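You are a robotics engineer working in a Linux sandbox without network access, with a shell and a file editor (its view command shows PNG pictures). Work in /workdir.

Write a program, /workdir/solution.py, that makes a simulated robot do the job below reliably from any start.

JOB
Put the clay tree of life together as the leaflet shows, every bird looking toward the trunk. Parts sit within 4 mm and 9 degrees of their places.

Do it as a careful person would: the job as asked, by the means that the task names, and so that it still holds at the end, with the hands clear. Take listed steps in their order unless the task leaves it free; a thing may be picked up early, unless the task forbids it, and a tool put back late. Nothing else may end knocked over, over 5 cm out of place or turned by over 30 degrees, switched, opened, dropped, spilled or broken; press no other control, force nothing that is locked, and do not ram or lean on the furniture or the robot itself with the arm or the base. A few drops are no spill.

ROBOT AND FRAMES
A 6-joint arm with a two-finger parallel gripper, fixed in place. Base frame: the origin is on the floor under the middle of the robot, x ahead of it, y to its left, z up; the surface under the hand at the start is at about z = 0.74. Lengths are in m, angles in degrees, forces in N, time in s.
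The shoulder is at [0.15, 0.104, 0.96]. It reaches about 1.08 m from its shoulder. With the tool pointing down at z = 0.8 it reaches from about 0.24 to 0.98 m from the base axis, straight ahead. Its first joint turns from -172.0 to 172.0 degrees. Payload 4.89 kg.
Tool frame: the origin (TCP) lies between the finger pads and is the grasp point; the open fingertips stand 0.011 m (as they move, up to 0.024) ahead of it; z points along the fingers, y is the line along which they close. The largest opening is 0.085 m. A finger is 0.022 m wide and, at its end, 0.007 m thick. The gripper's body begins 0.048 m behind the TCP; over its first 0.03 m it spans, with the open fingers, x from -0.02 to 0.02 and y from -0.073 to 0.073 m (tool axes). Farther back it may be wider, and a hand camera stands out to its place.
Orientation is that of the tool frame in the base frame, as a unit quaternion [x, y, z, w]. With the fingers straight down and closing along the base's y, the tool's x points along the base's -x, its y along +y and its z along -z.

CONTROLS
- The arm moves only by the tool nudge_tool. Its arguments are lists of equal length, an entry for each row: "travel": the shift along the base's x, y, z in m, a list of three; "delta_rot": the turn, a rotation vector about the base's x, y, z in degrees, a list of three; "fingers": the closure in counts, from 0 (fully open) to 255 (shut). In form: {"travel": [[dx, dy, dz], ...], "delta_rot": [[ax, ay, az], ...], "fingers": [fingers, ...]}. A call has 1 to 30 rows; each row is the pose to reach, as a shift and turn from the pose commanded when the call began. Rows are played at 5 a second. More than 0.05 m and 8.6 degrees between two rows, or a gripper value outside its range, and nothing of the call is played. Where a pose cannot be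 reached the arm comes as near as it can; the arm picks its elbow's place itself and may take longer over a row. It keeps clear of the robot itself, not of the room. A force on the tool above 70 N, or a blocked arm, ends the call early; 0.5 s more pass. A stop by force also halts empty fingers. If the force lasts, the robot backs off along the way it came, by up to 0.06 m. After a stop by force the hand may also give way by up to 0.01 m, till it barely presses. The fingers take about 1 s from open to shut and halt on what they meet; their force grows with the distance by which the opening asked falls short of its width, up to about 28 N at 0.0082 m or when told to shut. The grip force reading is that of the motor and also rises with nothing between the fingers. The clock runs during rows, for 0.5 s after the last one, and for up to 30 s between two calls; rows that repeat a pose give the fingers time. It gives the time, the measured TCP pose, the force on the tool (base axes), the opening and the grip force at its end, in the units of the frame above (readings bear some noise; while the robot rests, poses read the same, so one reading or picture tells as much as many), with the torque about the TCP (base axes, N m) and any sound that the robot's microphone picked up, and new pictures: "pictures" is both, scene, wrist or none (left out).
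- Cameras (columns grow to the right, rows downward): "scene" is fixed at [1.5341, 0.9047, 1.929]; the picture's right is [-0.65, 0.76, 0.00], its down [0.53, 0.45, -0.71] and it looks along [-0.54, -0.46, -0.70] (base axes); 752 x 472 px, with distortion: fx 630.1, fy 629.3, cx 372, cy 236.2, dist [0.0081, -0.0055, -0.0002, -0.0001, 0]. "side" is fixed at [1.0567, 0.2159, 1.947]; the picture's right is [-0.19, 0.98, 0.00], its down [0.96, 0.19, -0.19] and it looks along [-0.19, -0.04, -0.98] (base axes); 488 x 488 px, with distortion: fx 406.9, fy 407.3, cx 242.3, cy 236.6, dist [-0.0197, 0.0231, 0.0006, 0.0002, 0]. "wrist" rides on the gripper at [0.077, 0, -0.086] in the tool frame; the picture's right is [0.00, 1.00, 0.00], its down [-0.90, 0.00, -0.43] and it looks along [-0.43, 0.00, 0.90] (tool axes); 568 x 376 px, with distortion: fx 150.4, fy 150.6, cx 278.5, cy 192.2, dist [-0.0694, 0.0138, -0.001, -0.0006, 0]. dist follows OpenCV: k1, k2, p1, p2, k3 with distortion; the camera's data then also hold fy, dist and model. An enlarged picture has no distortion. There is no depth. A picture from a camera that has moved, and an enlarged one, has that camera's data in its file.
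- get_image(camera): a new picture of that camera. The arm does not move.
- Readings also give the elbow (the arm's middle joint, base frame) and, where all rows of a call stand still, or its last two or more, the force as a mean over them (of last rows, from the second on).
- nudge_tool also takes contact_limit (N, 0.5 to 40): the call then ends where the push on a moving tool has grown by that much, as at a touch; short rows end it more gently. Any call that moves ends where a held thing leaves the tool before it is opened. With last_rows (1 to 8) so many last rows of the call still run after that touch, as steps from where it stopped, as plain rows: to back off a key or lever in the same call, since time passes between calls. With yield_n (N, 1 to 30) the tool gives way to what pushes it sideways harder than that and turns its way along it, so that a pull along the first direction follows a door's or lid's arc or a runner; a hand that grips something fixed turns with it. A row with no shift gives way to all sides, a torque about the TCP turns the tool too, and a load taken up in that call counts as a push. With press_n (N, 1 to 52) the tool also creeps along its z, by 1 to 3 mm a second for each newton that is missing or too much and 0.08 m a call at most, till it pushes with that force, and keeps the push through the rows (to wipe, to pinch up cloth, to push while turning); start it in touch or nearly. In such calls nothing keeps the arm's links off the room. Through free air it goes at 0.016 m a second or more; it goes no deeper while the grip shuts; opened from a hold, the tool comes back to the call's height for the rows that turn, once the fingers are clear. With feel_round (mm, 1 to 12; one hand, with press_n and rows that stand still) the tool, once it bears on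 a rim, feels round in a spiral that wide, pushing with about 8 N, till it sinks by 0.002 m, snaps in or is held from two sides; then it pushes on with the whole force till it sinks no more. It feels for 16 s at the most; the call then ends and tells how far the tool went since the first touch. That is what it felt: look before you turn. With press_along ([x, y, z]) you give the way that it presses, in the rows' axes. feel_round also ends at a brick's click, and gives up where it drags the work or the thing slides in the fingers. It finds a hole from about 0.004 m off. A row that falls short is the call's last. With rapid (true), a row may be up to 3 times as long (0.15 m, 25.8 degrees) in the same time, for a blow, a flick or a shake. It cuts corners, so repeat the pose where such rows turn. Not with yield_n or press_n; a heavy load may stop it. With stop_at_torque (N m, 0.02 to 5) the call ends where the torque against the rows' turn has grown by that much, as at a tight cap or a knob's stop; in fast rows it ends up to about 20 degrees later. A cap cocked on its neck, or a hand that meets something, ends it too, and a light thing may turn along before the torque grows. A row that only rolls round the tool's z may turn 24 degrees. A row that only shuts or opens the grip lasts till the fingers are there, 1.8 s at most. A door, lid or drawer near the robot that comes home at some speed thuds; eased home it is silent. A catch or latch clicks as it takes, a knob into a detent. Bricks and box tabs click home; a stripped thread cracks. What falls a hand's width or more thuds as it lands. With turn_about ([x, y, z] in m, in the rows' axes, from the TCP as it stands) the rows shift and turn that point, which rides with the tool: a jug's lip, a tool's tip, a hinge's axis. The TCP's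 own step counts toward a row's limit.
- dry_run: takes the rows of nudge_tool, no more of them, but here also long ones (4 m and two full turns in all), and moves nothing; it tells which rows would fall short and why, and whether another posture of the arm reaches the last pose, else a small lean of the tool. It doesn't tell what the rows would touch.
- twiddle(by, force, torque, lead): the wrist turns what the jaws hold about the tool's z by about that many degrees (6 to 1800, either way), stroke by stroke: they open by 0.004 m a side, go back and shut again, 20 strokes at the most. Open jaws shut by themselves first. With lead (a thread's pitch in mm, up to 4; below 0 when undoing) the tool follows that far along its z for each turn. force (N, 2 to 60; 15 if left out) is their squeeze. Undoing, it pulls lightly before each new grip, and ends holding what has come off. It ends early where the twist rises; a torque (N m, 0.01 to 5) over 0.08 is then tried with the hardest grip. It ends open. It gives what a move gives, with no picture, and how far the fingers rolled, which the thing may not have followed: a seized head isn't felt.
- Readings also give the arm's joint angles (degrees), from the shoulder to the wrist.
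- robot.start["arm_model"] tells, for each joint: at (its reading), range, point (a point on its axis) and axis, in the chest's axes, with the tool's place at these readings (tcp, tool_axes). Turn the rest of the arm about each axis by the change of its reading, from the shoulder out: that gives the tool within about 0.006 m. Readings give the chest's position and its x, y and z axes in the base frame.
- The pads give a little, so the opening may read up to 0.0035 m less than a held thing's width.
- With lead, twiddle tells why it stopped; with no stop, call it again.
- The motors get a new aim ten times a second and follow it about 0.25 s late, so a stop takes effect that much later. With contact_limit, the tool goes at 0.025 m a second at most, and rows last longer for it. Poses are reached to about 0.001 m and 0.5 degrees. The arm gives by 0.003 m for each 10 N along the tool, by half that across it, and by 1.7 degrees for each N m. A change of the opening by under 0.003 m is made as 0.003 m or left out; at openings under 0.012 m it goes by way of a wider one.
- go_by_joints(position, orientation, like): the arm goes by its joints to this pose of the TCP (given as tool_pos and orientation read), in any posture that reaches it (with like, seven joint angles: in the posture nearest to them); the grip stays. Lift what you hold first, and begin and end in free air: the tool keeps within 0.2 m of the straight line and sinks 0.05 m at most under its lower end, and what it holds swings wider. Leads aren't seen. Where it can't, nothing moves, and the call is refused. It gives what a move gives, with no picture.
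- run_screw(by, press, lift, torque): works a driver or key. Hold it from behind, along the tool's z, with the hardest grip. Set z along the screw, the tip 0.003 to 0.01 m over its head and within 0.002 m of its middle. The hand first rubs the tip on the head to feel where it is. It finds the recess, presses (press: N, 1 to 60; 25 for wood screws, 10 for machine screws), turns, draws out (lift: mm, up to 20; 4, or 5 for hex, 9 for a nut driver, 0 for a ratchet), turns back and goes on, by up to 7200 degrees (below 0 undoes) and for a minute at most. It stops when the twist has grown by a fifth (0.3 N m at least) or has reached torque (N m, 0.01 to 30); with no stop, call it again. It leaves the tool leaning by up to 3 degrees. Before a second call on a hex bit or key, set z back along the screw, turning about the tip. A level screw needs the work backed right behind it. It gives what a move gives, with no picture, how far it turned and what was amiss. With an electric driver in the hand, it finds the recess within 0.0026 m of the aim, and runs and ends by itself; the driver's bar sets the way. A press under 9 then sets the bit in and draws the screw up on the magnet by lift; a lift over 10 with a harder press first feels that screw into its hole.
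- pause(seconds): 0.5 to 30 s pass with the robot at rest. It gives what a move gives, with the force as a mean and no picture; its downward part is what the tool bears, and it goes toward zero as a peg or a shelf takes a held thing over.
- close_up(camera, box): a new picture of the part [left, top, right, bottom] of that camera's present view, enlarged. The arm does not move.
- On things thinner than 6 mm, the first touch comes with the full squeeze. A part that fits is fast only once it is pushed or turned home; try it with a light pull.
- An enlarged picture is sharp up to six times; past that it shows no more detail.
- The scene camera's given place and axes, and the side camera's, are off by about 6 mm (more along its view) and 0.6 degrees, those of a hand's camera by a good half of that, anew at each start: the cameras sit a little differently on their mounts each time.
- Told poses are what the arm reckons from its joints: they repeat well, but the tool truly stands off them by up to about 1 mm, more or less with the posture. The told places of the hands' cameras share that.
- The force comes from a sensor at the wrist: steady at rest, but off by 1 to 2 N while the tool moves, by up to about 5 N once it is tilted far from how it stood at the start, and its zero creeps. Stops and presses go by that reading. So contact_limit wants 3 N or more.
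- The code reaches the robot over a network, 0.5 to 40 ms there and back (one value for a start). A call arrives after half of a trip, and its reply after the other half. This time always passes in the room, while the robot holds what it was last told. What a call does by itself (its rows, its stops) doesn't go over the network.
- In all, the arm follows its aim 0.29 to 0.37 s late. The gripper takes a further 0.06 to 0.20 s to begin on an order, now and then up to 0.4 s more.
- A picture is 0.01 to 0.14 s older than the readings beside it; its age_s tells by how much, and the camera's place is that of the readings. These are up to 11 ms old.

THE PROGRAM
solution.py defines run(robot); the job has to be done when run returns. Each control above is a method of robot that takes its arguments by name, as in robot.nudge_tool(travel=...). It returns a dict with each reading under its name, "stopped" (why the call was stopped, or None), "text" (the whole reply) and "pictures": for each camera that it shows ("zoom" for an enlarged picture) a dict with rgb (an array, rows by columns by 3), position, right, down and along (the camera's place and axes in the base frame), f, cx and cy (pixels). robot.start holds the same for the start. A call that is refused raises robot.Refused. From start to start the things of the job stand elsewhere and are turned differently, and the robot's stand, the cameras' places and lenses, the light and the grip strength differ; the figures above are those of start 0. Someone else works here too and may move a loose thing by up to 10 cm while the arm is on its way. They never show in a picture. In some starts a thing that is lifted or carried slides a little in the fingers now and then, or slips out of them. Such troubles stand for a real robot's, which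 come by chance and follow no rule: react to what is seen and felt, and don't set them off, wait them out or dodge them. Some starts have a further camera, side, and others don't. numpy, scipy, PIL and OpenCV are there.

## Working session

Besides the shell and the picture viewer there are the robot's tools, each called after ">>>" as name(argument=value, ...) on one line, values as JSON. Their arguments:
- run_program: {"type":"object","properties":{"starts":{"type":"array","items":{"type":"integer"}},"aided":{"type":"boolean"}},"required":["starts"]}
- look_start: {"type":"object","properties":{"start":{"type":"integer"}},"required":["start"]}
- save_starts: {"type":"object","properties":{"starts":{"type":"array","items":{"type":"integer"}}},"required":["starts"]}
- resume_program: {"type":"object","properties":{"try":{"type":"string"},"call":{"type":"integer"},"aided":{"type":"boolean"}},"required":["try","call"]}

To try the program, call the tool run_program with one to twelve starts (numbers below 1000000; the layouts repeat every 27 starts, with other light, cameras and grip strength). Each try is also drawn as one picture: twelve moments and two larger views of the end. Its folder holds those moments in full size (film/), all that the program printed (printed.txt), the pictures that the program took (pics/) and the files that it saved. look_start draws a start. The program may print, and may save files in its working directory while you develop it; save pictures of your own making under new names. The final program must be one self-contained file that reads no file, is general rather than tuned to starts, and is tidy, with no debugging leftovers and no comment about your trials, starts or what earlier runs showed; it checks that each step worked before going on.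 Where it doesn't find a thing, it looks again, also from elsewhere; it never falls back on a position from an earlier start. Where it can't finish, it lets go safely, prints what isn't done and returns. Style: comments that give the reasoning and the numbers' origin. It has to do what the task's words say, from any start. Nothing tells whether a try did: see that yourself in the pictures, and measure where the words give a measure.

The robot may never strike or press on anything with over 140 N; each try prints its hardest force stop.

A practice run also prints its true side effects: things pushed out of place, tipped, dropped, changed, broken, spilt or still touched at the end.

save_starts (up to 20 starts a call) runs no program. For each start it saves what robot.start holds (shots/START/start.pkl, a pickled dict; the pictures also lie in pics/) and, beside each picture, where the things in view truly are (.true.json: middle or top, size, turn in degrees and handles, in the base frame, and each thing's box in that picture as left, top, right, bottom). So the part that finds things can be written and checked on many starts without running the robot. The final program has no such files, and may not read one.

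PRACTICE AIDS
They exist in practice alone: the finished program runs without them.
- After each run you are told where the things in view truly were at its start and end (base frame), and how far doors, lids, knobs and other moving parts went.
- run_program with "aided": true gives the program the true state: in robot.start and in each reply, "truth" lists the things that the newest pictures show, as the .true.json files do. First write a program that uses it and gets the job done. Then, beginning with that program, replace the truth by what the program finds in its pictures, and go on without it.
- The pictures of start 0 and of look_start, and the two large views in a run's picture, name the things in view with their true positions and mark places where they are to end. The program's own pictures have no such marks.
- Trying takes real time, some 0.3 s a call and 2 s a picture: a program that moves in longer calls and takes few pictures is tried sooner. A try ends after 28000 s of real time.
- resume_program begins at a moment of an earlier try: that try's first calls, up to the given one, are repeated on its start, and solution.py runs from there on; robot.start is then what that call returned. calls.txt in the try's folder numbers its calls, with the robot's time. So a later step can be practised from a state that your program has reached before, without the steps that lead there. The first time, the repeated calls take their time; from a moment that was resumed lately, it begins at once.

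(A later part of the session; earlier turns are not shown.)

```bash
cd /workdir/dev; cat p4_body.py p5_scene.py
```

```text
# ---------------------------------------------------------------------------
# The robot's own body
# ---------------------------------------------------------------------------

DOWN = np.diag([-1.0, 1, -1])  # fingers down, the camera on the robot's side
PAD_WIDTH, PAD_LENGTH = 22 * MM, 37.5 * MM
# Widths (mm) that the fingers reach at some closures (counts).
CLOSURES, WIDTHS = (255, 215, 170, 130, 100, 0), (0, 13.1, 28.5, 41.7, 52.0, 85.1)


def knuckle(opening):
    """Where (y, z in mm) a finger hangs on its 57.5 mm link, which swings as the hand shuts."""
    y = opening / MM / 2 + 7.5
    return np.array([y, np.sqrt(57.5 ** 2 - (y - 13.2) ** 2) - 77.5])


def tip_length(opening):
    """How far the fingertips stand ahead of the TCP."""
    return (knuckle(opening)[1] + 44.5) * MM


def bar(start, end, width, thickness):
    """A link of the hand between two (y, z) points."""
    start, end = np.r_[0, start], np.r_[0, end]
    along = unit(end - start)
    axes = np.c_[X * width, np.cross(along, X) * thickness, end - start + along * thickness * 0.8] / 2
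    return [(BLOCK, 'black', (start + end) / 2, axes, (0, 0))]


@functools.lru_cache(None)
def hand_shape(millimetres):
    """The gripper at an opening, in the tool frame. The two pads come first."""
    joint = knuckle(millimetres * MM)
    swung = np.arctan2(37, 44) - np.arctan2(joint[0] - 13.2, joint[1] + 77.5)
    pivot = np.array([30.6, -83.5])
    crank = pivot + 31.8 * np.array([np.cos(swung - 0.13), np.sin(swung - 0.13)])
    heel = joint + (18, -6.5)
    links = [(joint + (-4, 9.6), joint + (-4, 41.7), 22, 7), (joint + (2.5, 2), joint + (2.5, 35), 14, 7.5),
             (joint, heel, 28, 13), (heel, joint + (3, 13), 14, 9), ((13.2, -77.5), joint, 35, 13),
             (crank, heel, 28, 14), (pivot, crank, 27, 14), ((33, -84), (9, -56), 30, 18)]
    solids = [solid for start, end, width, thickness in links for side in ((1, 1), (-1, 1))
              for solid in bar(np.multiply(start, side), np.multiply(end, side), width, thickness)]
    solids += block('black', (-24, -40, -100), (24, 40, -78)) + block('black', (-38, -38, -150), (38, 38, -99))
    # A box on one side of the body; on the other the camera and its bracket.
    solids += block('black', (-54, -17, -127), (-31, 17, -85))
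    solids += [(BLOCK, 'black', np.array([82.0, 0, -102]), rotation(Y * -25.5) * 12.5, (0, 0))]
    solids += [(BLOCK, 'black', np.array([54.0, 0, -116]), rotation(Y * -23) * (20, 8, 6), (0, 0))]
    return Shape(solids)


class Posture:
    """The arm's joint angles and links for a tool pose, with the elbow up. The lengths are
    those of the arm model: 0.425 and 0.392 m for the long links, then 0.134 m sideways,
    0.1 m on, and 0.242 m along the tool."""

    RADII = np.array([0.055, 0.06, 0.039, 0.044, 0.044, 0.042])  # of the links, as seen in pictures

    def __init__(self, tool, shoulder):
        z = tool[:3, 2]
        wrist = tool[:3, 3] - 0.242 * z - shoulder
        pan = np.arctan2(wrist[1], wrist[0]) - np.arcsin(0.134 / max(np.hypot(*wrist[:2]), 0.135))
        ahead, side = np.array([np.cos(pan), np.sin(pan), 0]), np.array([-np.sin(pan), np.cos(pan), 0])
        pitch = np.arctan2(z @ ahead, -z[2])
        on, across = ahead * np.cos(pitch) + Z * np.sin(pitch), np.arcsin(np.clip(z @ side, -1, 1))
        end = wrist - 0.134 * side - 0.1 * on
        bend = np.arccos(np.clip((end @ end - 0.425 ** 2 - 0.392 ** 2) / (2 * 0.425 * 0.392), -1, 1))
        lift = np.arctan2(end @ ahead, end[2]) - np.arctan2(0.392 * np.sin(bend), 0.425 + 0.392 * np.cos(bend))
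        roll = np.arctan2(tool[:3, 1] @ on, -tool[:3, 0] @ on)
        self.angles = np.degrees([pan, lift, bend, pitch, across, roll])
        # This keeps it off the joints' stops, the stretched elbow and the wrist's singular line.
        self.valid = np.all(abs(self.angles - (0, 10, 82, 0, 0, 0)) < (160, 85, 63, 80, 66, 169))
        elbow = 0.425 * (ahead * np.sin(lift) + Z * np.cos(lift))
        self.links = shoulder + np.array([
            (0.138 * side, elbow + 0.138 * side), (elbow + 0.02 * side, elbow + 0.15 * side),
            (elbow + 0.007 * side, end + 0.007 * side), (end - 0.02 * side, end + 0.134 * side),
            (wrist - 0.125 * on, wrist), (wrist - 0.025 * z, wrist + 0.09 * z)])


def tool_at(angles, shoulder):
    """The tool pose for a Posture's angles."""
    pan, lift, bend, pitch, across, roll = angles
    wrist = turn(Z, pan) @ turn(Y, lift) @ pose((0, 0.134, 0.425)) @ turn(Y, bend) @ pose((0, 0, 0.392))
    wrist = wrist @ turn(Y, -lift - bend - pitch) @ pose((0.1, 0, 0)) @ turn(X, across)
    return shifted(wrist @ pose((0, 0, -0.242), DOWN) @ turn(Z, roll), shoulder)


# ---------------------------------------------------------------------------
# What is on the table, and finding it in pictures
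# ---------------------------------------------------------------------------

class Thing:
    def __init__(self, kind, place):
        self.kind, self.shape, self.place = kind, kind.shape, place
        self.slot = None  # where it sits on the tree, once it does
        self.doubtful = False  # whether it needs a closer look before it is taken
        self.views = []  # such closer looks
        self.shifts = 0  # how often it has been moved about on the board

    @property
    def centre(self):
        return apply(self.place, self.shape.centre)

    @property
    def tilt(self):
        return angle(self.place[:3, 2], Z)


def upright(place):
    """The pose with its z axis swung to the vertical."""
    return pose(place[:3, 3], rotation(swing(place[:3, 2], Z)) @ place[:3, :3])


def highest(results):
    """The best of some (merit, pose) pairs."""
    return max(results, key=lambda result: result[0], default=(0, None))


class Clues:
    """How much each pixel of a view speaks for (up to 1) or against (-0.5) each colour.
    A colour that the board or the table has too counts for little."""

    def __init__(self, view, screens):
        self.view = view
        hsv = to_hsv(view.rgb / view.grey)
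        self.like = np.array([likeness(hsv, colour) for colour in range(len(COLOURS))])
        ground = self.like[[COLOUR_NAMES.index('board'), COLOUR_NAMES.index('wood')]].max(0)
        self.votes = self.like * (1.5 - 0.7 * ground) - 0.5
        self.open = np.ones(ground.shape, bool)
        for shape, place in screens + view.screens:
            self.open &= ~view.silhouette(shape, place, 2)
        self.open[[0, -1]] = self.open[:, [0, -1]] = False

    def claim(self, shape, place):
        """Takes the pixels that a known thing explains out of the search."""
        own = self.like[np.unique(shape.colour[:-1])].max(0) > 0.2
        own = np.uint8(self.view.silhouette(shape, place, 2) & own)
        self.open &= cv2.dilate(own, np.ones((3, 3), np.uint8)) == 0  # with its blurred border

    def spots(self, colour, size, height):
        """(strength, pixel) of the blobs of a colour that are about `size` in radius."""
        view = self.view
        sigma = size / view.pixel_size(view.on_plane(view.size / 2, height)[0])
        shrink = max(sigma / 4, 1)
        paint = np.float32(np.maximum(self.votes[colour], 0) * self.open)
        paint = cv2.resize(paint, None, fx=1 / shrink, fy=1 / shrink, interpolation=cv2.INTER_AREA)
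        blob = cv2.GaussianBlur(paint, (0, 0), sigma / shrink) - cv2.GaussianBlur(paint, (0, 0), 2.5 * sigma / shrink)
        rows, columns = np.nonzero((blob == cv2.dilate(blob, np.ones((9, 9), np.uint8))) & (blob > 0.03))
        return [(blob[r, c], (np.array([c, r]) + 0.5) * shrink) for r, c in zip(rows, columns)]

    def tally(self, shape, place, shifts):
        """For each shift of the shape: the mean vote for its colours, and the share of it in sight."""
        view, centre = self.view, apply(place, shape.centre)
        if not view.inside(view.project(centre), -0.7 * shape.radius / view.pixel_size(centre)):
            return np.zeros((2, len(shifts)))
        box = view.project(apply(place, shape.points[::9]))
        low, high = box.min(0), box.max(0) + 1
        pixels = pixel_grid(low, high, np.sqrt(np.prod(high - low)) / 22).reshape(-1, 2)
        colour = shape.cast(place, view.eye, view.rays(pixels))[1]
        at = pixels[colour >= 0] + (view.project(centre + shifts) - view.project(centre))[:, None]
        x, y = np.moveaxis(np.clip(np.round(at), 0, view.size - 1).astype(int), -1, 0)
        seen = self.open[y, x]
        return np.array([(self.votes[colour[colour >= 0], y, x] * seen).sum(1), seen.sum(1)]) / max(x.shape[1], 1)


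def colour_match(shape, place, clues, reach=0.0):
    """The best mean vote within `reach` of a pose, and the pose that gets it."""
    steps = np.linspace(-reach, reach, 13 if reach else 1)
    shifts = np.array([(x, y, 0) for x in steps for y in steps])
    votes, seen = sum(c.tally(shape, place, shifts) for c in clues)
    score = votes / np.maximum(seen, 0.8)
    return score.max(), shifted(place, shifts[score.argmax()])


@functools.lru_cache(None)
def attitudes(kind, standing):
    """The ways in which a part may stand or lie, in steps of about 10 mm at its rim."""
    step = min(20, np.degrees(10 * MM / kind.shape.radius))
    if standing:
        return [turn(Z, spin) for spin in np.arange(0, kind.symmetry or step, step)]
    points = kind.shape.points - kind.shape.points.mean(0)
    rests = [turn(X, 180)] if kind.name == 'cup' else []
    for spin in np.arange(0, kind.symmetry or 1, 180 if 'bough' in kind.name else 45):
        # On its side it comes to rest where its middle is lowest.
        leans = [turn(X, lean) @ turn(Z, spin) for lean in range(70, 112, 3)]
        rests.append(max(leans, key=lambda lean: apply(lean, points)[:, 2].min()))
    return [turn(Z, yaw) @ rest for rest in rests for yaw in np.arange(0, 360, step)]


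class Scene:
    def __init__(self, board):
        self.board, self.leaflet, self.things = board, None, []
        self.held = None  # the thing in the fingers, which is not among the things meanwhile
        self.phantoms = []  # chance matches that a closer look did not bear out

    @property
    def level(self):
        return self.board[2, 3]

    @property
    def foot(self):
        return next((thing for thing in self.things if thing.kind.name == 'foot'), None)

    def over_board(self, points, inset=0.0):
        return np.all(abs(apply(inverse(self.board), points)[..., :2]) < BOARD_HALF - inset, -1)

    def ground(self, points, inset=0.0):
        return self.level - BOARD_THICKNESS * ~self.over_board(points, inset)

    def rested(self, shape, place):
        """The pose raised or lowered until the shape touches the board or the table."""
        points = apply(place, shape.points)
        return shifted(place, -Z * (points[:, 2] - self.ground(points, 2 * MM)).min())

    def screens(self):
        return [] if self.leaflet is None else [(LEAFLET, self.leaflet)]

    def shapes(self, *skip):
        """(shape, pose) of everything that stands on the board or the table."""
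        return ([(t.shape, t.place) for t in self.things if t not in skip] + self.screens()
                + [(shape, self.board @ place) for shape, place in FITTINGS])

    def later(self, gone, new=()):
        """A scene as it would be without some things and with others."""
        scene = copy.copy(self)
        scene.things = [thing for thing in self.things if thing not in gone] + list(new)
        return scene

    def loose(self, kind=None):
        return [t for t in self.things if t.slot is None and t.kind.holds and kind in (None, t.kind)]

    def neighbours(self, things):
        """The other loose things within the hand's span of these, the nearest first."""
        def distance(other):
            points = apply(other.place, other.shape.points[::9])
            return min(np.linalg.norm(points - thing.centre, axis=1).min() for thing in things)

        return sorted((t for t in self.loose() if t not in things and distance(t) < 0.075), key=distance)

    def settle(self, shape, place, views, others, spans, standing):
        """Fits a thing that rests on the ground, which fixes its distance from the camera."""
        for span in spans:
            prior = self.rested(shape, upright(place) if standing else place)
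            info = trust((20, 20, 0.3), (0.2, 0.2, 20)) if standing else trust((20, 20, 1.5), 15)
            found = fit(shape, prior if standing else place, views, others, (span,), prior, info)
            place = found.place
        return found

    def judge(self, shape, place, clues, others, spans, standing):
        """(merit, pose) after a fit. The merit adds up matching edges and colours: a true
        part gets about 0.8 to 1.4, a chance match under 0.7."""
        found = self.settle(shape, place, [c.view for c in clues], others, spans, standing)
        centre = apply(found.place, shape.centre)
        for thing in self.things:  # two things cannot fill the same space
            if np.linalg.norm(apply(thing.place, thing.shape.points) - centre, axis=1).min() < 5 * MM:
                return 0, None
        edges = found.agreement * min(1, found.count / 120)
        return edges + colour_match(shape, found.place, clues)[0] / 2, found.place

    def identify(self, kind, guesses, clues, standing):
        """The best (merit, pose) near the guessed poses. Colours narrow them down for the fit."""
        shape, others = kind.shape, self.shapes()
        ranked = [colour_match(shape, guess, clues, max(12 * MM, kind.spot)) for guess in guesses]
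        ranked.sort(key=lambda r: -r[0])
        spans = (shape.radius / MM / 25 + 2, 3, 2)
        best = highest(self.judge(shape, place, clues, others, spans, standing)
                       for score, place in ranked[:3 if standing else 6] if score > max(0.12, ranked[0][0] - 0.15))
        if standing and 0.3 < best[0] < 1 and kind.name != 'foot':  # perhaps it leans on something
            leaning = self.judge(shape, best[1], clues, others, (8, 6, 4, 3, 2), False)
            best = leaning if leaning[0] > best[0] + 0.15 else best
        return best

    def guesses(self, kind, colour, view, pixel, standing):
        """Poses in which a part shows the middle of its patch of this colour at the pixel."""
        shape = kind.shape
        patch = np.vstack([points for points, c in zip(shape.skins, shape.colour) if c == colour]).mean(0)
        for attitude in attitudes(kind, standing):
            offset, lowest = apply(attitude, patch), apply(attitude, shape.points[::3])[:, 2].min()
            for level in (self.level, self.level - BOARD_THICKNESS):
                place = shifted(attitude, view.on_plane(pixel, level - lowest + offset[2])[0] - offset)
                centre = apply(place, shape.centre)
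                if level in (self.ground(centre, 15 * MM), self.ground(centre, -10 * MM)):
                    yield place

    def seeds(self, kind, clues, near):
        """The strongest spots of a part's key colours that lie on the table, no two together."""
        height = self.level + kind.shape.centre[2] * 0.7
        spots = [(strength, colour, c.view, pixel) for c in clues for colour in kind.keys
                 for strength, pixel in c.spots(colour, kind.spot, height)]
        seeds, taken = [], []
        for _, colour, view, pixel in sorted(spots, key=lambda s: -s[0]):
            point = view.on_plane(pixel, height)[0]
            x, y = apply(inverse(self.board), point)[:2]
            on_table = abs(x) < 0.7 and -0.2 < y < 0.4 and (kind.name != 'foot' or self.over_board(point))
            if near is not None and np.linalg.norm((point - near)[:2]) > kind.shape.radius + 25 * MM:
                continue
            if on_table and all(np.linalg.norm(point - other) > 2 * kind.spot + 4 * MM for other in taken):
                seeds.append((colour, view, pixel))
                taken.append(point)
        return seeds[:3 + 3 * len(kind.keys)]

    def find_one(self, kind, clues, near=None):
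        """The best (merit, pose) of a kind among the unclaimed pixels. Most parts stand,
        so other attitudes are tried only if no spot is a good standing one."""
        seeds, best = self.seeds(kind, clues, near), (0, None)
        for standing in (True, False)[:1 if kind.name == 'foot' else 2]:
            for seed in seeds[:None if standing else 5]:
                found = self.identify(kind, list(self.guesses(kind, *seed, standing)), clues, standing)
                best = highest([best, found])
                if best[0] > 1.15:
                    break
            if best[0] > 1 and angle(best[1][:3, 2], Z) < 2:
                break
        return best

    def clues(self, views):
        """Clues in which the known things have claimed their pixels."""
        clues = [Clues(view, self.screens()) for view in views]
        for thing, c in itertools.product(self.things + self.phantoms, clues):
            c.claim(thing.shape, thing.place)
        return clues

    def missing(self):
        known = [thing.kind for thing in self.things + [self.held] if thing]
        return [kind for kind in KINDS.values() for _ in range(kind.count - known.count(kind))]

    def search(self, views, kinds):
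        """Adds a part of each of these kinds, if one can be seen in the views."""
        clues = self.clues(views)
        for kind in kinds:
            merit, place = self.find_one(kind, clues)
            if merit > 0.68:
                thing = Thing(kind, place)
                # One view cannot tell the attitude of a part that lies, nor its level at the board's edge.
                thing.doubtful = merit < 0.8 or thing.tilt > 2 or not self.over_board(place[:3, 3], 8 * MM)
                self.things.append(thing)
                for c in clues:
                    c.claim(kind.shape, place)

    def has_vanished(self, thing, views):
        """Whether a thing's place is in sight, and shows neither its edges nor its colours."""
        clues = [Clues(view, self.screens()) for view in views]
        for c, other in itertools.product(clues, self.things):
            if other is not thing and other.slot and not thing.slot:
                c.open &= ~c.view.silhouette(other.shape, other.place)
        seen = sum(c.tally(thing.shape, thing.place, np.zeros((1, 3)))[1, 0] for c in clues)
        edges = fit(thing.shape, thing.place, views, self.shapes(thing), (2,), info=trust(1, 2)).agreement
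        merit = edges + colour_match(thing.shape, thing.place, clues, 1.5 * MM)[0] / 2
        return seen > 0.5 and merit < (0.35 if thing.slot else 0.65)

    def has_stranger(self, view, point):
        """Whether something coloured is on the board near a point where nothing should be."""
        hsv = to_hsv(view.rgb / view.grey)
        odd = (hsv[..., 1] > 0.3) & (hsv[..., 2] > 0.2) & view.silhouette(HAND_ROOM, pose(point))
        odd &= view.silhouette(BOARD, self.board) & ~view.silhouette(BOARD_RIM, self.board)
        pixel = view.pixel_size(point)
        for shape, place in self.shapes() + view.screens:
            odd &= ~view.silhouette(shape, place, 5 * MM / pixel + 2)
        odd = cv2.morphologyEx(np.uint8(odd), cv2.MORPH_OPEN, np.ones((3, 3), np.uint8))
        return odd.sum() * (pixel / MM) ** 2 > 80  # mm^2; the least part shows about 150


def find_board(views, level):
    """The board's rough pose, or None: the rectangle that is grey inside and not around it,
    on a map of the table's plane with 6 mm cells."""
    cell, half = 6 * MM, 190
    grid = pixel_grid((-half, -half), (half + 1, half + 1), 1) * cell + (0.5, 0)
    points = np.dstack([grid, np.full(grid.shape[:2], level)])
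    total, weight = np.zeros((2,) + grid.shape[:2], np.float32)
    for view in views:
        pixels = view.project(points)
        hsv = to_hsv(view.sample(pixels))
        seen = view.inside(pixels, 2) & (hsv[..., 2] > 0.35)
        total += seen * np.clip((0.24 - hsv[..., 1]) / 0.06, -1, 1)
        weight += seen
    grey, size = total / np.maximum(weight, 1), np.int32(np.round(2 * BOARD_HALF / cell))

    def best_at(yaw):
        matrix = cv2.getRotationMatrix2D((half, half), float(yaw), 1)
        turned = cv2.warpAffine(grey, matrix, grey.shape)
        inner, outer = (cv2.boxFilter(turned, -1, tuple(size + extra), normalize=False) for extra in (0, 8))
        score = inner / size.prod() - (outer - inner) / ((size + 8).prod() - size.prod())
        row, column = np.unravel_index(score.argmax(), score.shape)
        middle = (cv2.invertAffineTransform(matrix) @ (column, row, 1) - half) * cell + (0.5, 0)
        return score.max(), pose((*middle, level)) @ turn(Z, yaw)

    score, board = highest(best_at(yaw) for yaw in np.arange(0, 180, 1.5))
    if score < 0.9:  # 2 would be a perfect match
        return None
    return board @ turn(Z, 180 * (board[:2, 1] @ board[:2, 3] > 0))  # with y toward the robot


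def board_grey(views, board):
    return np.median(np.vstack([view.rgb[view.silhouette(BOARD, board)] for view in views]), 0).astype(np.float32)


def find_leaflet(views, board):
    """The best fit of the leaflet along the board's near edge."""
    info = trust((50, 20, 0.3), (0.05, 0.05, 3), board)
    fits = [fit(LEAFLET, board @ pose((x, 0.197, -0.009)), views, (), (25, 12, 5), info=info)
            for x in np.arange(-0.2, 0.21, 0.04)]
    return max(fits, key=lambda found: found.agreement)


def tenon_direction(foot, views):
    """The foot's leaves repeat every 30 degrees. Of these six ways, the tenon lies in the
    one whose edges and creases show the strongest shading."""
    probe = Shape(tenon('clay', 0, 43, 18, 12, 16) + block('wood', (-8, -5, 58), (8, 5, 59.05)))

    def shading(place):
        steps = []
        for view in views:
            found = outline(view, probe, place, view.screens)
            if found is not None:
                pixels, normals = found[:2]
                near, far = view.sample(np.array([pixels - 2 * normals, pixels + 2 * normals]))
                steps.append(np.minimum(abs(near - far).sum(1), 0.4).mean())
        return sum(steps)

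    return max((foot @ turn(Z, spin) for spin in range(0, 180, 30)), key=shading)
```

```bash
cd /workdir/dev; cat p6_plan.py p7_arm.py
```

```text
# ---------------------------------------------------------------------------
# Planning: clearances, routes, viewpoints and grasps
# ---------------------------------------------------------------------------

LIFT = 90 * MM  # clears the tallest loose part (79 mm), wherever it may have been moved to
SNUG = 1.5 * MM  # the least clearance accepted beside the fingers


class Room:
    """Clearances between the robot and the things in a scene."""

    CAP = 22 * MM  # more room than this is all the same

    def __init__(self, scene, shoulder, *skip):
        self.scene, self.shoulder = scene, shoulder
        shapes = scene.shapes(*skip)
        # The leaflet is measured less well than the parts, so a copy 3 mm before it pads it.
        shapes += [(shape, place @ pose((0, -2 * MM, 2 * MM))) for shape, place in scene.screens()]
        self.cloud = np.vstack([apply(place, shape.points) for shape, place in shapes]).astype(np.float32)
        self.cloud = self.cloud[np.argsort(-self.cloud[:, 2])]
        self.depths, self.known = -self.cloud[:, 2], {}

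    def above(self, height):
        return self.cloud[:np.searchsorted(self.depths, np.float32(-height))]

    def around(self, shape, place):
        """The points that come near a shape's box, in the shape's frame."""
        points = self.above(apply(place, shape.centre + CORNERS * (shape.high - shape.centre))[:, 2].min() - self.CAP)
        local = apply(np.float32(inverse(place)), points)
        x, y, z = (abs(local - shape.centre) < shape.high - shape.centre + self.CAP).T
        return local[x & y & z]

    def for_arm(self, posture):
        """The links' clearance. As their model is rough, the last 15 mm count for a third."""
        gaps = [posture.links[3:, :, 2].min() - 0.045 - self.scene.level]
        for (start, end), radius in zip(posture.links, posture.RADII):
            points = self.above(min(start[2], end[2]) - radius - self.CAP - 10 * MM) - start
            share = np.clip(points @ (end - start) / np.sum((end - start) ** 2), 0, 1)
            gaps.append(np.sqrt(((points - share[:, None] * (end - start)) ** 2).sum(1).min(initial=1)) - radius)
        return max(min(gaps) - 10 * MM, min(gaps) / 3)

    def at(self, tool, opening, held=None):
        """The least clearance at a pose; below 0 if the arm cannot take it. `held` is the
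        shape in the hand and its pose in the tool frame."""
        posture = Posture(tool, self.shoulder)
        if not posture.valid:
            return -1
        hand = hand_shape(round(opening / MM))
        corners = apply(tool, hand.corners)
        # The ground's level is well known, and brushing it does no harm: it gets 2 mm of grace.
        gap = min((corners[:, 2] - self.scene.ground(corners, -1.5 * MM)).min() + 2 * MM, self.CAP)
        if gap > 0:
            gap = min(gap, hand.gap(self.around(hand, tool)))
        if gap > 0:
            gap = min(gap, self.for_arm(posture))
        if gap > 0 and held:
            shape, points = held[0], self.around(held[0], tool @ held[1])
            outside = np.maximum(np.maximum(shape.low - points, points - shape.high), 0)
            gap = min(gap, np.linalg.norm(outside, axis=1).min(initial=1))
        return gap

    def along(self, tool, opening, way):
        """The least clearance between a pose and the end of a shift from it."""
        key = np.round(np.r_[tool[:3].ravel(), opening, way] * 2000).astype(int).tobytes()
            gap = self.CAP
            for share in (0, 1, 0.1, 0.22, 0.38, 0.56, 0.77):
                if gap >= SNUG:
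                    gap = min(gap, self.at(shifted(tool, way * share), opening))
            self.known[key] = gap

    def lowest(self, tool, opening, held=None):
        """The height over the board of the lowest point of the hand and its load."""
        heights = [apply(tool, hand_shape(round(opening / MM)).corners)[:, 2].min()]
        heights += [apply(tool @ held[1], held[0].points[::5])[:, 2].min()] if held else []
        return min(heights) - self.scene.level

    def route(self, start, goal, opening, held):
        """Closely spaced poses from start to goal, or None. The joints move evenly, which
        keeps them in range, while the shoulder lifts the arm as far as is needed."""
        first, last = (Posture(tool, self.shoulder).angles for tool in (start, goal))
        ends = [0.7 * self.at(tool, opening, held) - 0.5 * MM for tool in (start, goal)]
        floor = min([self.lowest(tool, opening, held) for tool in (start, goal)] + [LIFT]) - 6 * MM
        share = np.linspace(0, 1, 121)[:, None]
        for rise in (0, 2, 5, 9, 14, 20, 28, 38, 50):
            angles = first + (last - first) * share ** 2 * (3 - 2 * share)
            angles[:, 1:2] -= rise * np.sin(np.pi * share)
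            path = [tool_at(a, self.shoulder) for a in angles]
            gone = np.cumsum([0] + [np.dot(apart(a, b), (1, 2 * MM)) for a, b in zip(path, path[1:])])
            # Near its ends a route may be as tight as they are.
            need = np.minimum(np.minimum(ends[0] + 0.15 * gone, ends[1] + 0.15 * (gone[-1] - gone)), 20 * MM)
            checks = np.unique(gone // (15 * MM), return_index=True)[1][1:]
            if all(self.lowest(path[i], opening, held) > floor and self.at(path[i], opening, held) > max(need[i], 0)
                   for i in checks[np.argsort(checks % 7)]):
                return path[:-1] + [goal]
        return None

    def viewpoints(self, point, distance, azimuth, zenith, camera, opening):
        """Tool poses from which the point is in sight, nearest to a wanted direction first.
        The point is put 18 degrees off the tool's axis: there the fingers do not hide it."""
        options = [(abs(turned) / 45 + abs(lean - zenith) / 15 + 2 * abs(scale - 1), turned, lean, scale)
                   for turned in range(-165, 181, 15) for lean in range(5, 61, 5) for scale in (1, 1.2, 1.45)]
        for _, turned, lean, scale in sorted(options):
            frame = rotation(Z * (azimuth + turned + 180))
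            axes, toward_eye = frame @ rotation(Y * (18 - lean)) @ DOWN, frame @ rotation(Y * -lean) @ Z
            tool = pose(point + toward_eye * distance * scale - axes @ camera, axes)
            if self.lowest(tool, opening) > LIFT and self.at(tool, opening) > 15 * MM:
                yield tool


class Grasp:
    """A pose of the tool in a part's frame. The tool is turned by `azimuth` about the part's
    axis and pitched about its own y; a pitch above 0 raises the camera's side."""

    def __init__(self, shape, hold, azimuth, pitch, depth, aside, cost):
        height, _, width, _, _, self.manner = hold
        axes = rotation(Z * azimuth) @ rotation(Y * pitch) @ DOWN
        self.shape, self.width, self.azimuth, self.pitch, self.cost = shape, width * MM, azimuth, pitch, cost
        self.tool = pose(Z * height * MM - axes @ (aside * MM, 0, tip_length(self.width) - depth * MM), axes)
        # On the tree the camera has to look down on the joint, not along the bough.
        self.for_tree = self.manner == FIRM and -15 <= pitch <= 40

    @property
    def overlap(self):
        """How far the fingers reach along the part, from its nearest point to their tips."""
        return tip_length(self.width) - apply(inverse(self.tool), self.shape.points)[:, 2].min()

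    def holds_at(self, width):
        """Whether the fingers, shut to this width, may have the part as planned."""
        return 0.7 * self.width - MM < width < self.opening - 6 * MM

    def opening(self):
        """The opening that passes the part with 4.5 mm to spare on each side; None if the
        hand would meet the part anywhere but at the hold."""
        points = apply(inverse(self.tool), self.shape.points)
        if self.manner != SWIVEL:
            shut = hand_shape(round(self.width / MM) + 3)
            return self.width + 9 * MM if shut.gap(points) > 0.5 * MM else None
        x, y = abs(points[:, :2].T)
        passed = (points[:, 2] < tip_length(self.width)) & (x < 30 * MM) & (y < self.width / 2 + 16 * MM)
        return max(2 * y[passed].max(), self.width) + 9 * MM


@functools.lru_cache(None)
def grasps(kind, sideways=False):
    """All grasps of a kind, the best first: along its axis, or across it to shift a part that
    lies, and in the middle of the pads. A corner of the pads keeps a pitched hand off the ground."""
    found = []
    for hold in kind.holds:
        _, depth, _, directions, cost, manner = hold
        azimuths = sorted({(side * d + back) % 360 for d in directions for side in (1, -1) for back in (0, 180)})
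        leans = range(-70, 71, 10)
        pitches = [(0, lean) for lean in leans]
        if sideways:
            pitches = [(side, lean) for side in (90, -90) for lean in leans if manner != SWIVEL]
        for azimuth, (side, lean) in itertools.product(azimuths, pitches):
            pads = [(depth, 0, 0)]
            if sideways or abs(lean) > 15:
                pads += [(4, 0, 0.4), (4, 4, 0.6), (4, -4, 0.6), (3, 7.5, 1), (3, -7.5, 1)]
            found += [Grasp(kind.shape, hold, azimuth, side + lean, deep, aside, cost + abs(lean) / 30 + extra)
                      for deep, aside, extra in pads]
    return sorted(found, key=lambda grasp: grasp.cost)


class Move:
    """How a thing gets to a goal pose: the grasp, and the way out of its present place."""

    def __init__(self, cost, thing, grasp, way, goal):
        self.cost, self.thing, self.grasp, self.way, self.goal = cost, thing, grasp, way, goal


def crowding(gap):
    """The cost of a clearance; none from 4 mm on."""
    return np.inf if gap < SNUG else max(4 - gap / MM, 0) * 0.6


class Planner:
    """Plans moves of one thing."""

    def __init__(self, scene, shoulder, thing):
        self.scene, self.shoulder, self.thing = scene, shoulder, thing
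        self.with_it, self.without = Room(scene, shoulder), Room(scene, shoulder, thing)

    def access(self, grasp):
        """(cost, way) of getting at the thing: from straight above or, if something hangs
        over it, along the fingers."""
        if self.thing is self.scene.held:
            return 0, Z * LIFT
        tool = self.thing.place @ grasp.tool
        if not Posture(tool, self.shoulder).valid or grasp.opening is None:
            return np.inf, None
        shut = self.without.at(tool, grasp.width)
        ways = [(0, Z * (LIFT + self.scene.level - self.scene.ground(self.thing.centre, 10 * MM)))]
        if shut < SNUG:
            return np.inf, None
        if angle(tool[:3, 2], -Z) > 15:
            ways.append((2, 0.11 * unit(Z * 0.2 - tool[:3, 2])))
        for extra, way in ways:
            gap = min(shut, self.with_it.along(tool, grasp.opening, way))
            held = (self.thing.shape, inverse(grasp.tool))
            if gap >= SNUG and self.without.at(shifted(tool, way), grasp.width, held) > SNUG:
                return extra + crowding(gap), way
        return np.inf, None

    def best(self, options, goals, rise=lambda grasp: LIFT, limit=np.inf):
        """The cheapest move, or None. `goals` gives the (cost, pose) pairs open to a grasp."""
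        best = None
        for grasp in options:
            if grasp.cost >= limit:
                break
            cost, way = self.access(grasp)
            if way is None:
                continue
            roll = Posture(self.thing.place @ grasp.tool, self.shoulder).angles[5]
            cost += grasp.cost + abs(roll) / 900
            for extra, goal in goals(grasp):
                tool = goal @ grasp.tool
                total = cost + extra + abs(Posture(tool, self.shoulder).angles[5] - roll) / 900
                if total < limit:
                    gap = self.without.along(tool, grasp.opening, Z * rise(grasp))
                    total += crowding(min(gap, self.without.at(tool, grasp.width)) if gap >= SNUG else gap)
                if total < limit:
                    best, limit = Move(total, self.thing, grasp, way, goal), total - 0.05
        return best

    def onto_tree(self, slot):
        """A move straight into the slot. The goal is given as a pose on the tree as it stands."""
        kind, seat = self.thing.kind, slot.seat()
        outward = (seat - self.scene.foot.place)[:3, 3] * (slot.lever > 0)

        def goals(grasp):
            first = 0 if kind.symmetry else -grasp.azimuth  # a round part goes on with the fingers beside the bough
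            places = [seat @ turn(Z, first + back) for back in range(0, 360, kind.symmetry or 180)]
            # From the trunk's side the camera sees less of the joint.
            return [(0.3 * ((place @ grasp.tool)[:2, 0] @ outward[:2] < 0), place) for place in places]

        return self.best([g for g in grasps(kind) if g.for_tree], goals, lambda grasp: hover_height(kind, grasp), 3.5)

    def free_spots(self, radius, count):
        """Places on the board with room all round, in easy reach and not under the boughs to come."""
        points = apply(self.scene.board, np.insert(pixel_grid((-0.38, -0.12), (0.39, 0.13), 0.02).reshape(-1, 2), 2, 0, 1))
        free = self.footprints.query(points[:, :2])[0]
        x, y, _ = abs(apply(inverse(self.scene.foot.place), points).T)
        beside_tree = np.hypot(np.maximum(x - 0.15, 0), y)
        reach = np.linalg.norm((points - self.shoulder)[:, :2], axis=1)
        merit = (np.minimum(free - radius, 0.05) + np.minimum(beside_tree, 0.13) / 2 - np.maximum(reach - 0.72, 0) / 3
                 - np.linalg.norm(points - self.thing.centre, axis=1) / 50)
        spots = []
        for i in np.argsort(-merit):
            if free[i] > radius + 12 * MM and beside_tree[i] > 0.065 and len(spots) < count:
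                spots += [points[i]] * all(np.linalg.norm(points[i] - other) > 0.07 for other in spots)
        return spots

    def footprints(self):
        return cKDTree(self.without.cloud[::3, :2])

    def places(self, attitude):
        """(cost, pose) pairs for the thing in this attitude at the free spots, turned every way.
        A bough is too long for a free circle, so there its whole outline is tried."""
        shape, found = self.thing.shape, []
        points = apply(attitude, shape.points)
        middle = np.r_[apply(attitude, shape.centre)[:2], points[:, 2].min()]
        radius = np.linalg.norm((points - middle)[:, :2], axis=1).max()
        long = radius > 0.1
        for rank, spot in enumerate(self.free_spots(0.02, 8) if long else self.free_spots(round(radius, 3), 4)):
            for yaw in range(0, 360, 15 if long else 45):
                place = pose(spot) @ turn(Z, yaw) @ shifted(attitude, -middle)
                if not long or self.footprints.query(apply(place, shape.points[::7])[:, :2])[0].min() > 12 * MM:
                    found.append((rank / 10, place))
        return found

    def onto_board(self):
        """A move that stands the thing upright at a free spot, to be taken anew from there."""
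        goals = functools.lru_cache(None)(lambda azimuth: self.places(turn(Z, -azimuth)))
        return self.best(grasps(self.thing.kind), lambda grasp: goals(grasp.azimuth))

    def out_of_hand(self, move):
        """A move that ends a broken-off one at a free spot."""
        return self.best([move.grasp], lambda grasp: self.places(pose(axes=move.goal[:3, :3])))

    def turned_over_board(self):
        """A move that lays a lying thing down again where, and turned so that, it can be stood up."""
        thing = self.thing
        for _, goal in self.places(pose(axes=thing.place[:3, :3]))[:16]:
            move = self.best(grasps(thing.kind, True), lambda grasp: [(0, goal)])
            if move:
                there = Thing(thing.kind, goal)
                if Planner(self.scene.later([thing], [there]), self.shoulder, there).onto_board():
                    return move
        return None

    def grasp_cost(self, limit):
        """The cost of the cheapest way to take hold of the thing, up to a limit."""
        for grasp in grasps(self.thing.kind):
            if grasp.cost < limit:
                limit = min(limit, grasp.cost + self.access(grasp)[0])
        return limit


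def hover_height(kind, grasp):
    """How far over its seat a part waits: above its neighbours (45 mm), and so high that
    the fingers are clear of it when they come back there."""
    return max(52 * MM, kind.shape.high[2] - apply(grasp.tool, Z * tip_length(grasp.width))[2] + 14 * MM)


# ---------------------------------------------------------------------------
# Driving the arm
# ---------------------------------------------------------------------------

class Mishap(Exception):
    """A step went wrong in a way that a new look and a new try may mend."""


class Arm:
    ROW_TURN = 7  # degrees; a row may turn 8.6
    LEG = 17  # rows to a leg, so that no call turns the tool by more than 120 degrees

    def __init__(self, robot):
        self.robot, start = robot, robot.start
        self.note(start)
        self.aim, self.closure = self.tool, 0
        self.shoulder = np.add(start['chest position'], start['arm_model']['point'][0])
        self.lens = start['pictures'].get('wrist') or robot.get_image(camera='wrist')['pictures']['wrist']
        self.mount = inverse(self.tool) @ View(self.lens).told
        self.correction = np.eye(4)  # the error of the camera's mount
        self.grey = np.full(3, 160, np.float32)

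    def note(self, reply):
        self.tool = pose(reply['tool_pos'], Rotation.from_quat(reply['orientation']).as_matrix())
        self.width, self.force = reply['width'], np.array(reply['contact_force'])

    def play(self, poses, **options):
        """Sends one call, and returns why it stopped early or None. Rows count from the pose
        last commanded, which is not told: `aim` tracks it, drawn gently toward the readings."""
        steps = [(p[:3, 3] - self.aim[:3, 3], rotation_vector(p[:3, :3] @ self.aim[:3, :3].T)) for p in poses]
        reply = self.robot.nudge_tool(travel=[shift.tolist() for shift, _ in steps],
                                      delta_rot=[turned.tolist() for _, turned in steps],
                                      fingers=[self.closure] * len(poses), **options)
        self.note(reply)
        self.aim = self.tool if reply['stopped'] else between(poses[-1], self.tool, 0.3)
        return reply['stopped']

    def follow(self, path, pace=0.04):
        """Moves through free air, `pace` metres to a row, easing in and out and settling at the end."""
        path = [self.aim] + list(path)
        gone = np.cumsum([0] + [max(d / pace, a / self.ROW_TURN, 1e-6) for d, a in map(apart, path, path[1:])])
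        legs = np.linspace(0, gone[-1], int(gone[-1] // self.LEG) + 2)
        for start, end in zip(legs, legs[1:]):
            count = int(np.ceil(end - start)) + 2
            speeds = np.minimum(np.minimum(np.arange(1, count + 1), np.arange(count, 0, -1)), 3)
            marks = np.interp(start + (end - start) * np.cumsum(speeds) / speeds.sum(), gone, range(len(path)))
            below = np.minimum(marks.astype(int), len(path) - 2)
            rows = [between(path[i], path[i + 1], mark - i) for i, mark in zip(below, marks)]
            stopped = self.play(rows + rows[-1:] * (2 if end == legs[-1] else 0))
            if stopped:
                raise Mishap(f'a move was stopped: {stopped}')

    def feel(self, goal, step, limit):
        """Goes straight to a pose in short rows; returns why it stopped, as at a touch of `limit` N."""
        start = self.aim
        count = int(np.ceil(apart(start, goal)[0] / step + 0.01))
        rows = [between(start, goal, (i + 1) / count) for i in range(count)] + [goal]
        for first in range(0, len(rows), 30):
            stopped = self.play(rows[first:first + 30], contact_limit=limit)
            if stopped:
                return stopped
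        return None

    def home_in(self, goal):
        """Gets to a pose within 0.4 mm sideways if it can. The joints stick over steps under
        about 1 mm, so a miss is mended by going up and coming anew."""
        self.follow([goal], 0.015)
        for _ in range(3):
            if np.linalg.norm((self.tool - goal)[:2, 3]) > 0.4 * MM:
                self.follow([shifted(goal, Z * 6 * MM), goal], 0.005)

    def prepare_fingers(self, opening):
        """Sets the opening that the fingers take during the next move; 0 is the hardest grip."""
        self.closure = int(np.interp(opening / MM, WIDTHS, CLOSURES))

    def move_fingers(self, opening):
        self.prepare_fingers(opening)
        self.play([self.aim] * 2)

    def look(self, points, load=None):
        """An enlarged picture from the hand's camera that takes in these points."""
        lens, size = self.lens, np.array(self.lens['rgb'].shape[1::-1])
        local = apply(inverse(self.tool @ self.mount @ self.correction), points)
        local = np.c_[np.clip(local[:, :2] / np.maximum(local[:, 2:], 0.02), -1.3, 1.3), np.ones(len(local))]
        matrix = np.array([[lens['f'], 0, lens['cx']], [0, lens['fy'], lens['cy']], [0, 0, 1]])
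        pixels = cv2.projectPoints(local, np.zeros(3), np.zeros(3), matrix, np.array(lens['dist'], float))[0][:, 0]
        middle = np.clip((pixels.max(0) + pixels.min(0)) / 2, 20, size - 20)
        half = np.maximum(np.ptp(pixels, axis=0), size / 6) / 2  # past six times it shows no more
        box = np.r_[np.maximum(middle - half, 0), np.minimum(middle + half, size)]
        view = View(self.robot.close_up(camera='wrist', box=[int(round(edge)) for edge in box])['pictures']['zoom'])
        # The camera's told place strays from the tool's by up to 1 mm. As the tool is
        # steered by its own readings, the camera is placed by these too.
        view.hand, view.told = self.tool, self.tool @ self.mount
        view.camera, view.grey = view.told @ self.correction, self.grey
        view.screens = [(hand_shape(round(self.width / MM)), view.hand)]
        view.screens += [(load[0], view.hand @ load[1])] if load else []
        return view
```

```bash
cd /workdir/dev; sed -n 1,300p p8_job.py
```

```text
# ---------------------------------------------------------------------------
# The job
# ---------------------------------------------------------------------------

class GiveUp(Exception):
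    """Nothing more can be tried."""


def cube(point, half):
    return point + CORNERS * half


def about(point, axis, degrees):
    """A turn about an axis through a point."""
    return pose(point) @ turn(axis, degrees) @ pose(-point)


class Job:
    TABLE = 0.74  # as told; the foot later gives the board's true level
    # Where (mm; toward the trunk, and across) to aim at a joint, try by try. A bough that is
    # pressed tips outward, which mends an aim too far out but not one too far in.
    AIMS = [(-0.2, 0), (-0.2, 0), (-1, 0), (0.6, 0), (-0.2, 0.9), (-0.2, -0.9), (-1.8, 0), (1.4, 0)]

    def __init__(self, robot):
        self.robot, self.arm = robot, Arm(robot)
        self.scene = Scene(pose((2, 0, self.TABLE + BOARD_THICKNESS)))
        self.root = Slot('foot', None, 0, 0, 0)
        self.steps = leaflet_steps(self.root)
        self.move, self.grip = None, None  # the move under way, and its thing's pose in the tool frame
        self.cleared = set()  # the slots before which room has been made
        self.strangers = 0  # how often something unknown was seen beside the part for this slot

    # ----- Getting about -----

    @property
    def load(self):
        return self.scene.held and (self.scene.held.shape, self.grip)

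    def room(self):
        return Room(self.scene, self.arm.shoulder)

    def planner(self, thing, scene=None):
        return Planner(scene or self.scene, self.arm.shoulder, thing)

    def travel(self, goal, opening=None):
        """Goes to a pose in free air, if need be by way of poses above both ends. False if there is no way."""
        arm, room = self.arm, self.room()
        width = max(arm.width, opening or 0)
        for up, down in itertools.product((0, 0.05, 0.13), repeat=2):
            start, end = shifted(arm.aim, Z * up), shifted(goal, Z * down)
            if min(room.at(tool, width, self.load) for tool in (start, end)) < 0:
                continue
            path = room.route(start, end, width, self.load)
            if path:
                if opening:
                    arm.prepare_fingers(opening)
                arm.follow(path + [goal], 0.03 if self.load else 0.045)
                return True
        return False

    def go(self, goal, opening=None):
        if not self.travel(goal, opening):
            raise Mishap('there is no free way for the hand')

    def look_from(self, point, distance, azimuth, zenith, points):
        """A list with one view of the points, taken from about that direction; empty if there is no such place."""
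        arm = self.arm
        opening = arm.width if self.load else WIDTHS[-1] * MM
        places = self.room().viewpoints(point, distance, azimuth, zenith, arm.mount[:3, 3], opening)
        for tool in itertools.islice(places, 6):
            if self.travel(tool, None if self.load else opening):
                return [arm.look(points, self.load)]
        return []

    # ----- Finding things -----

    def overview(self, round_):
        """Views of the whole board and the table round it; each round looks from other sides."""
        board = self.scene.board
        plans = ([(x, 0, 90, 15) for x in (-0.36, -0.12, 0.12, 0.36)],
                 [(x, 0, 90 - 70 * np.sign(x), 25) for x in (-0.48, -0.27, -0.09, 0.09, 0.27, 0.48)],
                 [(x, -0.05, 90 + 90 * np.sign(x), 38) for x in (-0.5, -0.3, -0.05, 0.05, 0.3, 0.5)])
        plan = plans[round_][::1 if apply(inverse(board), self.arm.tool[:3, 3])[0] < 0 else -1]
        return [view for x, y, azimuth, zenith in plan for view in
                self.look_from(apply(board, (x, y, 0)), 0.43, heading(board[:3, 0]) + azimuth, zenith,
                               apply(board, (x, y, 0) + CORNERS * (0.19, 0.23, 0)))]

    def locate_board(self):
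        """From the fixed cameras or, failing that, with the hand's camera from high above."""
        level, arm = self.scene.level, self.arm
        views = [View(picture) for name, picture in self.robot.start['pictures'].items() if name != 'wrist']
        for pan in (None, 0, 40, -40):
            if pan is not None:
                self.go(shifted(turn(Z, pan) @ pose((0.55, 0, 0.25), DOWN), arm.shoulder))
                views.append(View(self.robot.get_image(camera='wrist')['pictures']['wrist']))
            board = find_board(views, level)
            if board is not None:
                return board
        raise GiveUp('the board was not found')

    def fit_board(self, views):
        scene = self.scene
        info = trust((30, 30, 0.01), (0.01, 0.01, 3))
        scene.board = fit(BOARD, scene.board, views, scene.screens(), (25, 12, 6, 3), info=info).place
        scene.leaflet = find_leaflet(views, scene.board).place

    def views_round_foot(self):
        foot, ahead = self.scene.foot, heading(self.scene.board[:3, 1])
        sides = ((-140, 28), (-70, 8), (0, 25), (70, 8), (140, 25))
        sides = sides[::1 if Posture(self.arm.tool, self.arm.shoulder).angles[5] > 0 else -1]
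        return [view for turned, zenith in sides for view in
                self.look_from(foot.centre, 0.24, ahead + turned, zenith, cube(foot.centre, (0.065, 0.065, 0.03)))]

    def calibrate_on_foot(self):
        """Measures the foot and the camera's mount together. False unless all views agree."""
        arm, foot, views = self.arm, self.scene.foot, self.views_round_foot()
        place, correction = calibrate(foot.shape, foot.place, views, arm.correction)
        agreements = [fit(foot.shape, place, [view], (), (1,), info=trust(0.01, 0.01)).agreement for view in views]
        if len(views) < 3 or min(agreements) < 0.6:
            return False
        foot.place, arm.correction = tenon_direction(upright(place), views), correction
        foot.slot, self.root.thing = self.root, foot
        return True

    def first_survey(self):
        """Finds the board, the leaflet and the foot, sets the camera right on the foot, and finds the parts."""
        arm, scene = self.arm, self.scene
        arm.follow([shifted(arm.aim, Z * max(self.TABLE + 0.38 - arm.aim[2, 3], 0))])  # above the leaflet
        scene.board = self.locate_board()
        for round_ in (0, 0, 1, 2):
            views = self.overview(round_)
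            arm.grey[:] = board_grey(views, scene.board)
            self.fit_board(views)
            scene.things = []
            scene.search(views, [self.root.kind])
            if scene.foot and self.calibrate_on_foot():
                break
        else:
            raise GiveUp('the foot was not found')
        for view in views:
            view.camera = view.told @ arm.correction
        scene.board[2, 3] = scene.foot.place[2, 3]
        self.fit_board(views)
        self.survey(views)

    def survey(self, views):
        """Finds the loose parts in an overview, and looks from other sides for any that are missing."""
        scene = self.scene
        scene.things = [t for t in scene.things if t.slot or not scene.has_vanished(t, views)]
        scene.search(views, scene.missing())
        for round_ in (1, 2):
            if scene.missing():
                scene.search(self.overview(round_), scene.missing())

    def inspect(self, thing):
        """Settles what a doubtful thing is and how it lies, from two sides."""
        scene, half = self.scene, thing.shape.radius + 25 * MM
        toward = heading(self.arm.shoulder - thing.centre)
        distance = max(0.22, 2.2 * thing.shape.radius)
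        views = [view for turned in (-50, 50) for view in
                 self.look_from(thing.centre, distance, toward + turned, 32, cube(thing.centre, (half, half, 0.02)))]
        scene.things.remove(thing)
        merit, place = scene.find_one(thing.kind, scene.clues(views), thing.centre)
        if merit < 0.68:
            scene.phantoms.append(thing)
            raise Mishap(f'what looked like the {thing.kind.name} is not')
        thing.place, thing.views, thing.doubtful = place, views, False
        scene.things.append(thing)

    def look_at(self, thing):
        half = min(thing.shape.radius, 0.1) + 12 * MM
        return self.arm.look(cube(thing.centre, (half, half, thing.shape.centre[2])))

    def confirm(self, thing):
        """Measures a loose thing from where the hand waits over it."""
        scene, kind, view = self.scene, thing.kind, self.look_at(thing)
        others, standing = scene.later([thing]), thing.tilt < 2
        clues = others.clues([view])
        spins = np.arange(0, kind.symmetry or 1, 180 if 'bough' in kind.name else 45) if standing else [0]
        merit, place = highest(others.judge(thing.shape, thing.place @ turn(Z, spin), clues, others.shapes(),
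                                            (5, 3, 2, 1), standing) for spin in spins)
        if merit < 0.7:
            scene.things.remove(thing)
            raise Mishap(f'the {kind.name} is no longer where it was')
        if not standing:
            place = scene.settle(thing.shape, place, [view] + thing.views, others.shapes(), (2, 1), False).place
        thing.place = place
        self.mind_strangers(view, thing.centre)

    def mind_strangers(self, view, point):
        """Asks for a new survey, though not time and again, if something unknown is near a point."""
        if self.strangers < 1 and self.scene.has_stranger(view, point):
            self.strangers += 1
            raise Mishap('something has come into the way')

    # ----- Taking and setting down -----

    def take(self, move):
        """Picks the thing up. False if it turned out to stand so that the move needs a new plan."""
        arm, scene, thing, grasp = self.arm, self.scene, move.thing, move.grasp
        planned = thing.place
        self.go(shifted(planned @ grasp.tool, move.way), grasp.opening)
        self.confirm(thing)
        distance, turned = apart(planned, thing.place)
        if distance > 5 * MM or turned > 15 or self.planner(thing).access(grasp)[1] is None:
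            return False
        above = shifted(thing.place @ grasp.tool, move.way)
        arm.follow([above], 0.01)
        try:
            grip = self.close_on(move)
        except Mishap:
            arm.move_fingers(grasp.opening)
            arm.follow([above], 0.015)
            raise
        finally:
            scene.things.remove(thing)
        scene.held, self.move, self.grip, thing.views = thing, move, grip, []
        arm.follow([shifted(arm.aim, move.way)], 0.012)
        return True

    def close_on(self, move):
        """Brings the fingers round the thing and shuts them; returns its pose in the tool frame.
        A last look just before the fingers get there shows whether it has been moved meanwhile."""
        arm, thing, grasp = self.arm, move.thing, move.grasp
        tool = thing.place @ grasp.tool
        for goal in (shifted(tool, unit(move.way) * min(grasp.overlap + 10 * MM, 0.08)), tool):
            if arm.feel(goal, 4 * MM, 4) and apart(arm.tool, goal)[0] > 2 * MM:
                raise Mishap(f'the hand met something on its way to the {thing.kind.name}')
            if goal is not tool:
                found = fit(thing.shape, thing.place, [self.look_at(thing)], self.scene.shapes(thing), (2, 1),
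                            info=trust(1, 1))
                if found.count > 60 and found.agreement < 0.35:
                    raise Mishap(f'the {thing.kind.name} is no longer where it was')
        grip = inverse(arm.tool) @ thing.place
        arm.move_fingers(0)
        if not grasp.holds_at(arm.width):
            raise Mishap(f'the fingers missed the {thing.kind.name}')
        return grip

    def look_at_load(self, points):
        """Measures how the thing sits in the fingers, in a view that takes in these points too;
        returns the view and the share of matching edges. One view hardly tells a shift toward the
        camera from a slide down the fingers, so the height is let go only where the rest won't fit."""
        arm, shape = self.arm, self.scene.held.shape
        near = shape.points[abs(shape.points[:, 0]) < 0.055][::7]
        view = arm.look(np.vstack([apply(arm.tool @ self.grip, 1.15 * (near - shape.centre) + shape.centre), points]))
        expected = view.hand @ self.grip
        frame = turn(Z, heading(view.hand[:3, 1]) - 90)  # upright, with y along the closing
        firm, slid, free = (fit(shape, expected, [view], (), spans, info=trust(shift, tilt, frame))
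                            for spans, shift, tilt in (((2, 1), (1, 1, 0.03), (0.7, 0.7, 3)),
                                                       ((8, 5, 3, 2, 1), (0.1, 1, 5), (0.7, 0.7, 3)),
                                                       ((8, 5, 3, 2, 1), (3, 2, 4), (3, 10, 12))))
        strayed = abs((firm.place - expected)[:3, 3] @ frame[:3, 0]) > 0.9 * MM
        merits = [firm.agreement - 0.06 * strayed, slid.agreement - 0.04, free.agreement - 0.08]
        found = (firm, slid, free)[np.argmax(merits)]
        if found.agreement > 0.35:
            self.grip = inverse(view.hand) @ found.place
        view.screens.append((shape, view.hand @ self.grip))
        return view, found.agreement

    def let_go(self, rise):
        arm, scene, thing = self.arm, self.scene, self.scene.held
        thing.place = arm.tool @ self.grip
        arm.move_fingers(self.move.grasp.opening)
        scene.things.append(thing)
        scene.held = None
        arm.follow([shifted(arm.aim, Z * rise)], 0.012)

    def set_down(self, move):
        """Puts the thing in the fingers on the board."""
        arm, scene, thing = self.arm, self.scene, self.scene.held
        self.go(shifted(move.goal @ inverse(self.grip), Z * LIFT))
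        spot = apply(move.goal, thing.shape.centre)
        self.mind_strangers(self.look_at_load(cube(spot, (0.03, 0.03, 0)))[0], spot)
        tool = move.goal @ inverse(self.grip)
        if self.room().at(tool, arm.width) < 0:  # it has slid so that the hand can't stand it straight
            tool = shifted(move.goal @ move.grasp.tool, Z * 5 * MM)
        arm.follow([shifted(tool, Z * LIFT)], 0.01)
        if not arm.feel(shifted(tool, Z * 4 * MM), 4 * MM, 4):
            arm.feel(shifted(tool, -Z * 6 * MM), 0.6 * MM, 3)
        if arm.tool[2, 3] > tool[2, 3] + 8 * MM or not self.move.grasp.holds_at(arm.width):
            arm.follow([shifted(tool, Z * LIFT)], 0.015)
            raise Mishap(f'the {thing.kind.name} could not be set down')
        self.let_go(LIFT)
        thing.place = scene.rested(thing.shape, thing.place if thing.tilt > 30 else upright(thing.place))
        self.confirm(thing)

    # ----- Measuring the tree -----

    def relocate(self, slot, place):
        """Gives a part on the tree a new pose, and takes along what it carries."""
        change = place @ inverse(slot.thing.place)
        for other in [self.root] + self.steps:
            if other.thing and other.rests_on(slot):
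                other.thing.place = change @ other.thing.place

    def refit(self, slot, views):
        """Measures a part on the tree and returns the share of its edges that match. It stands
```

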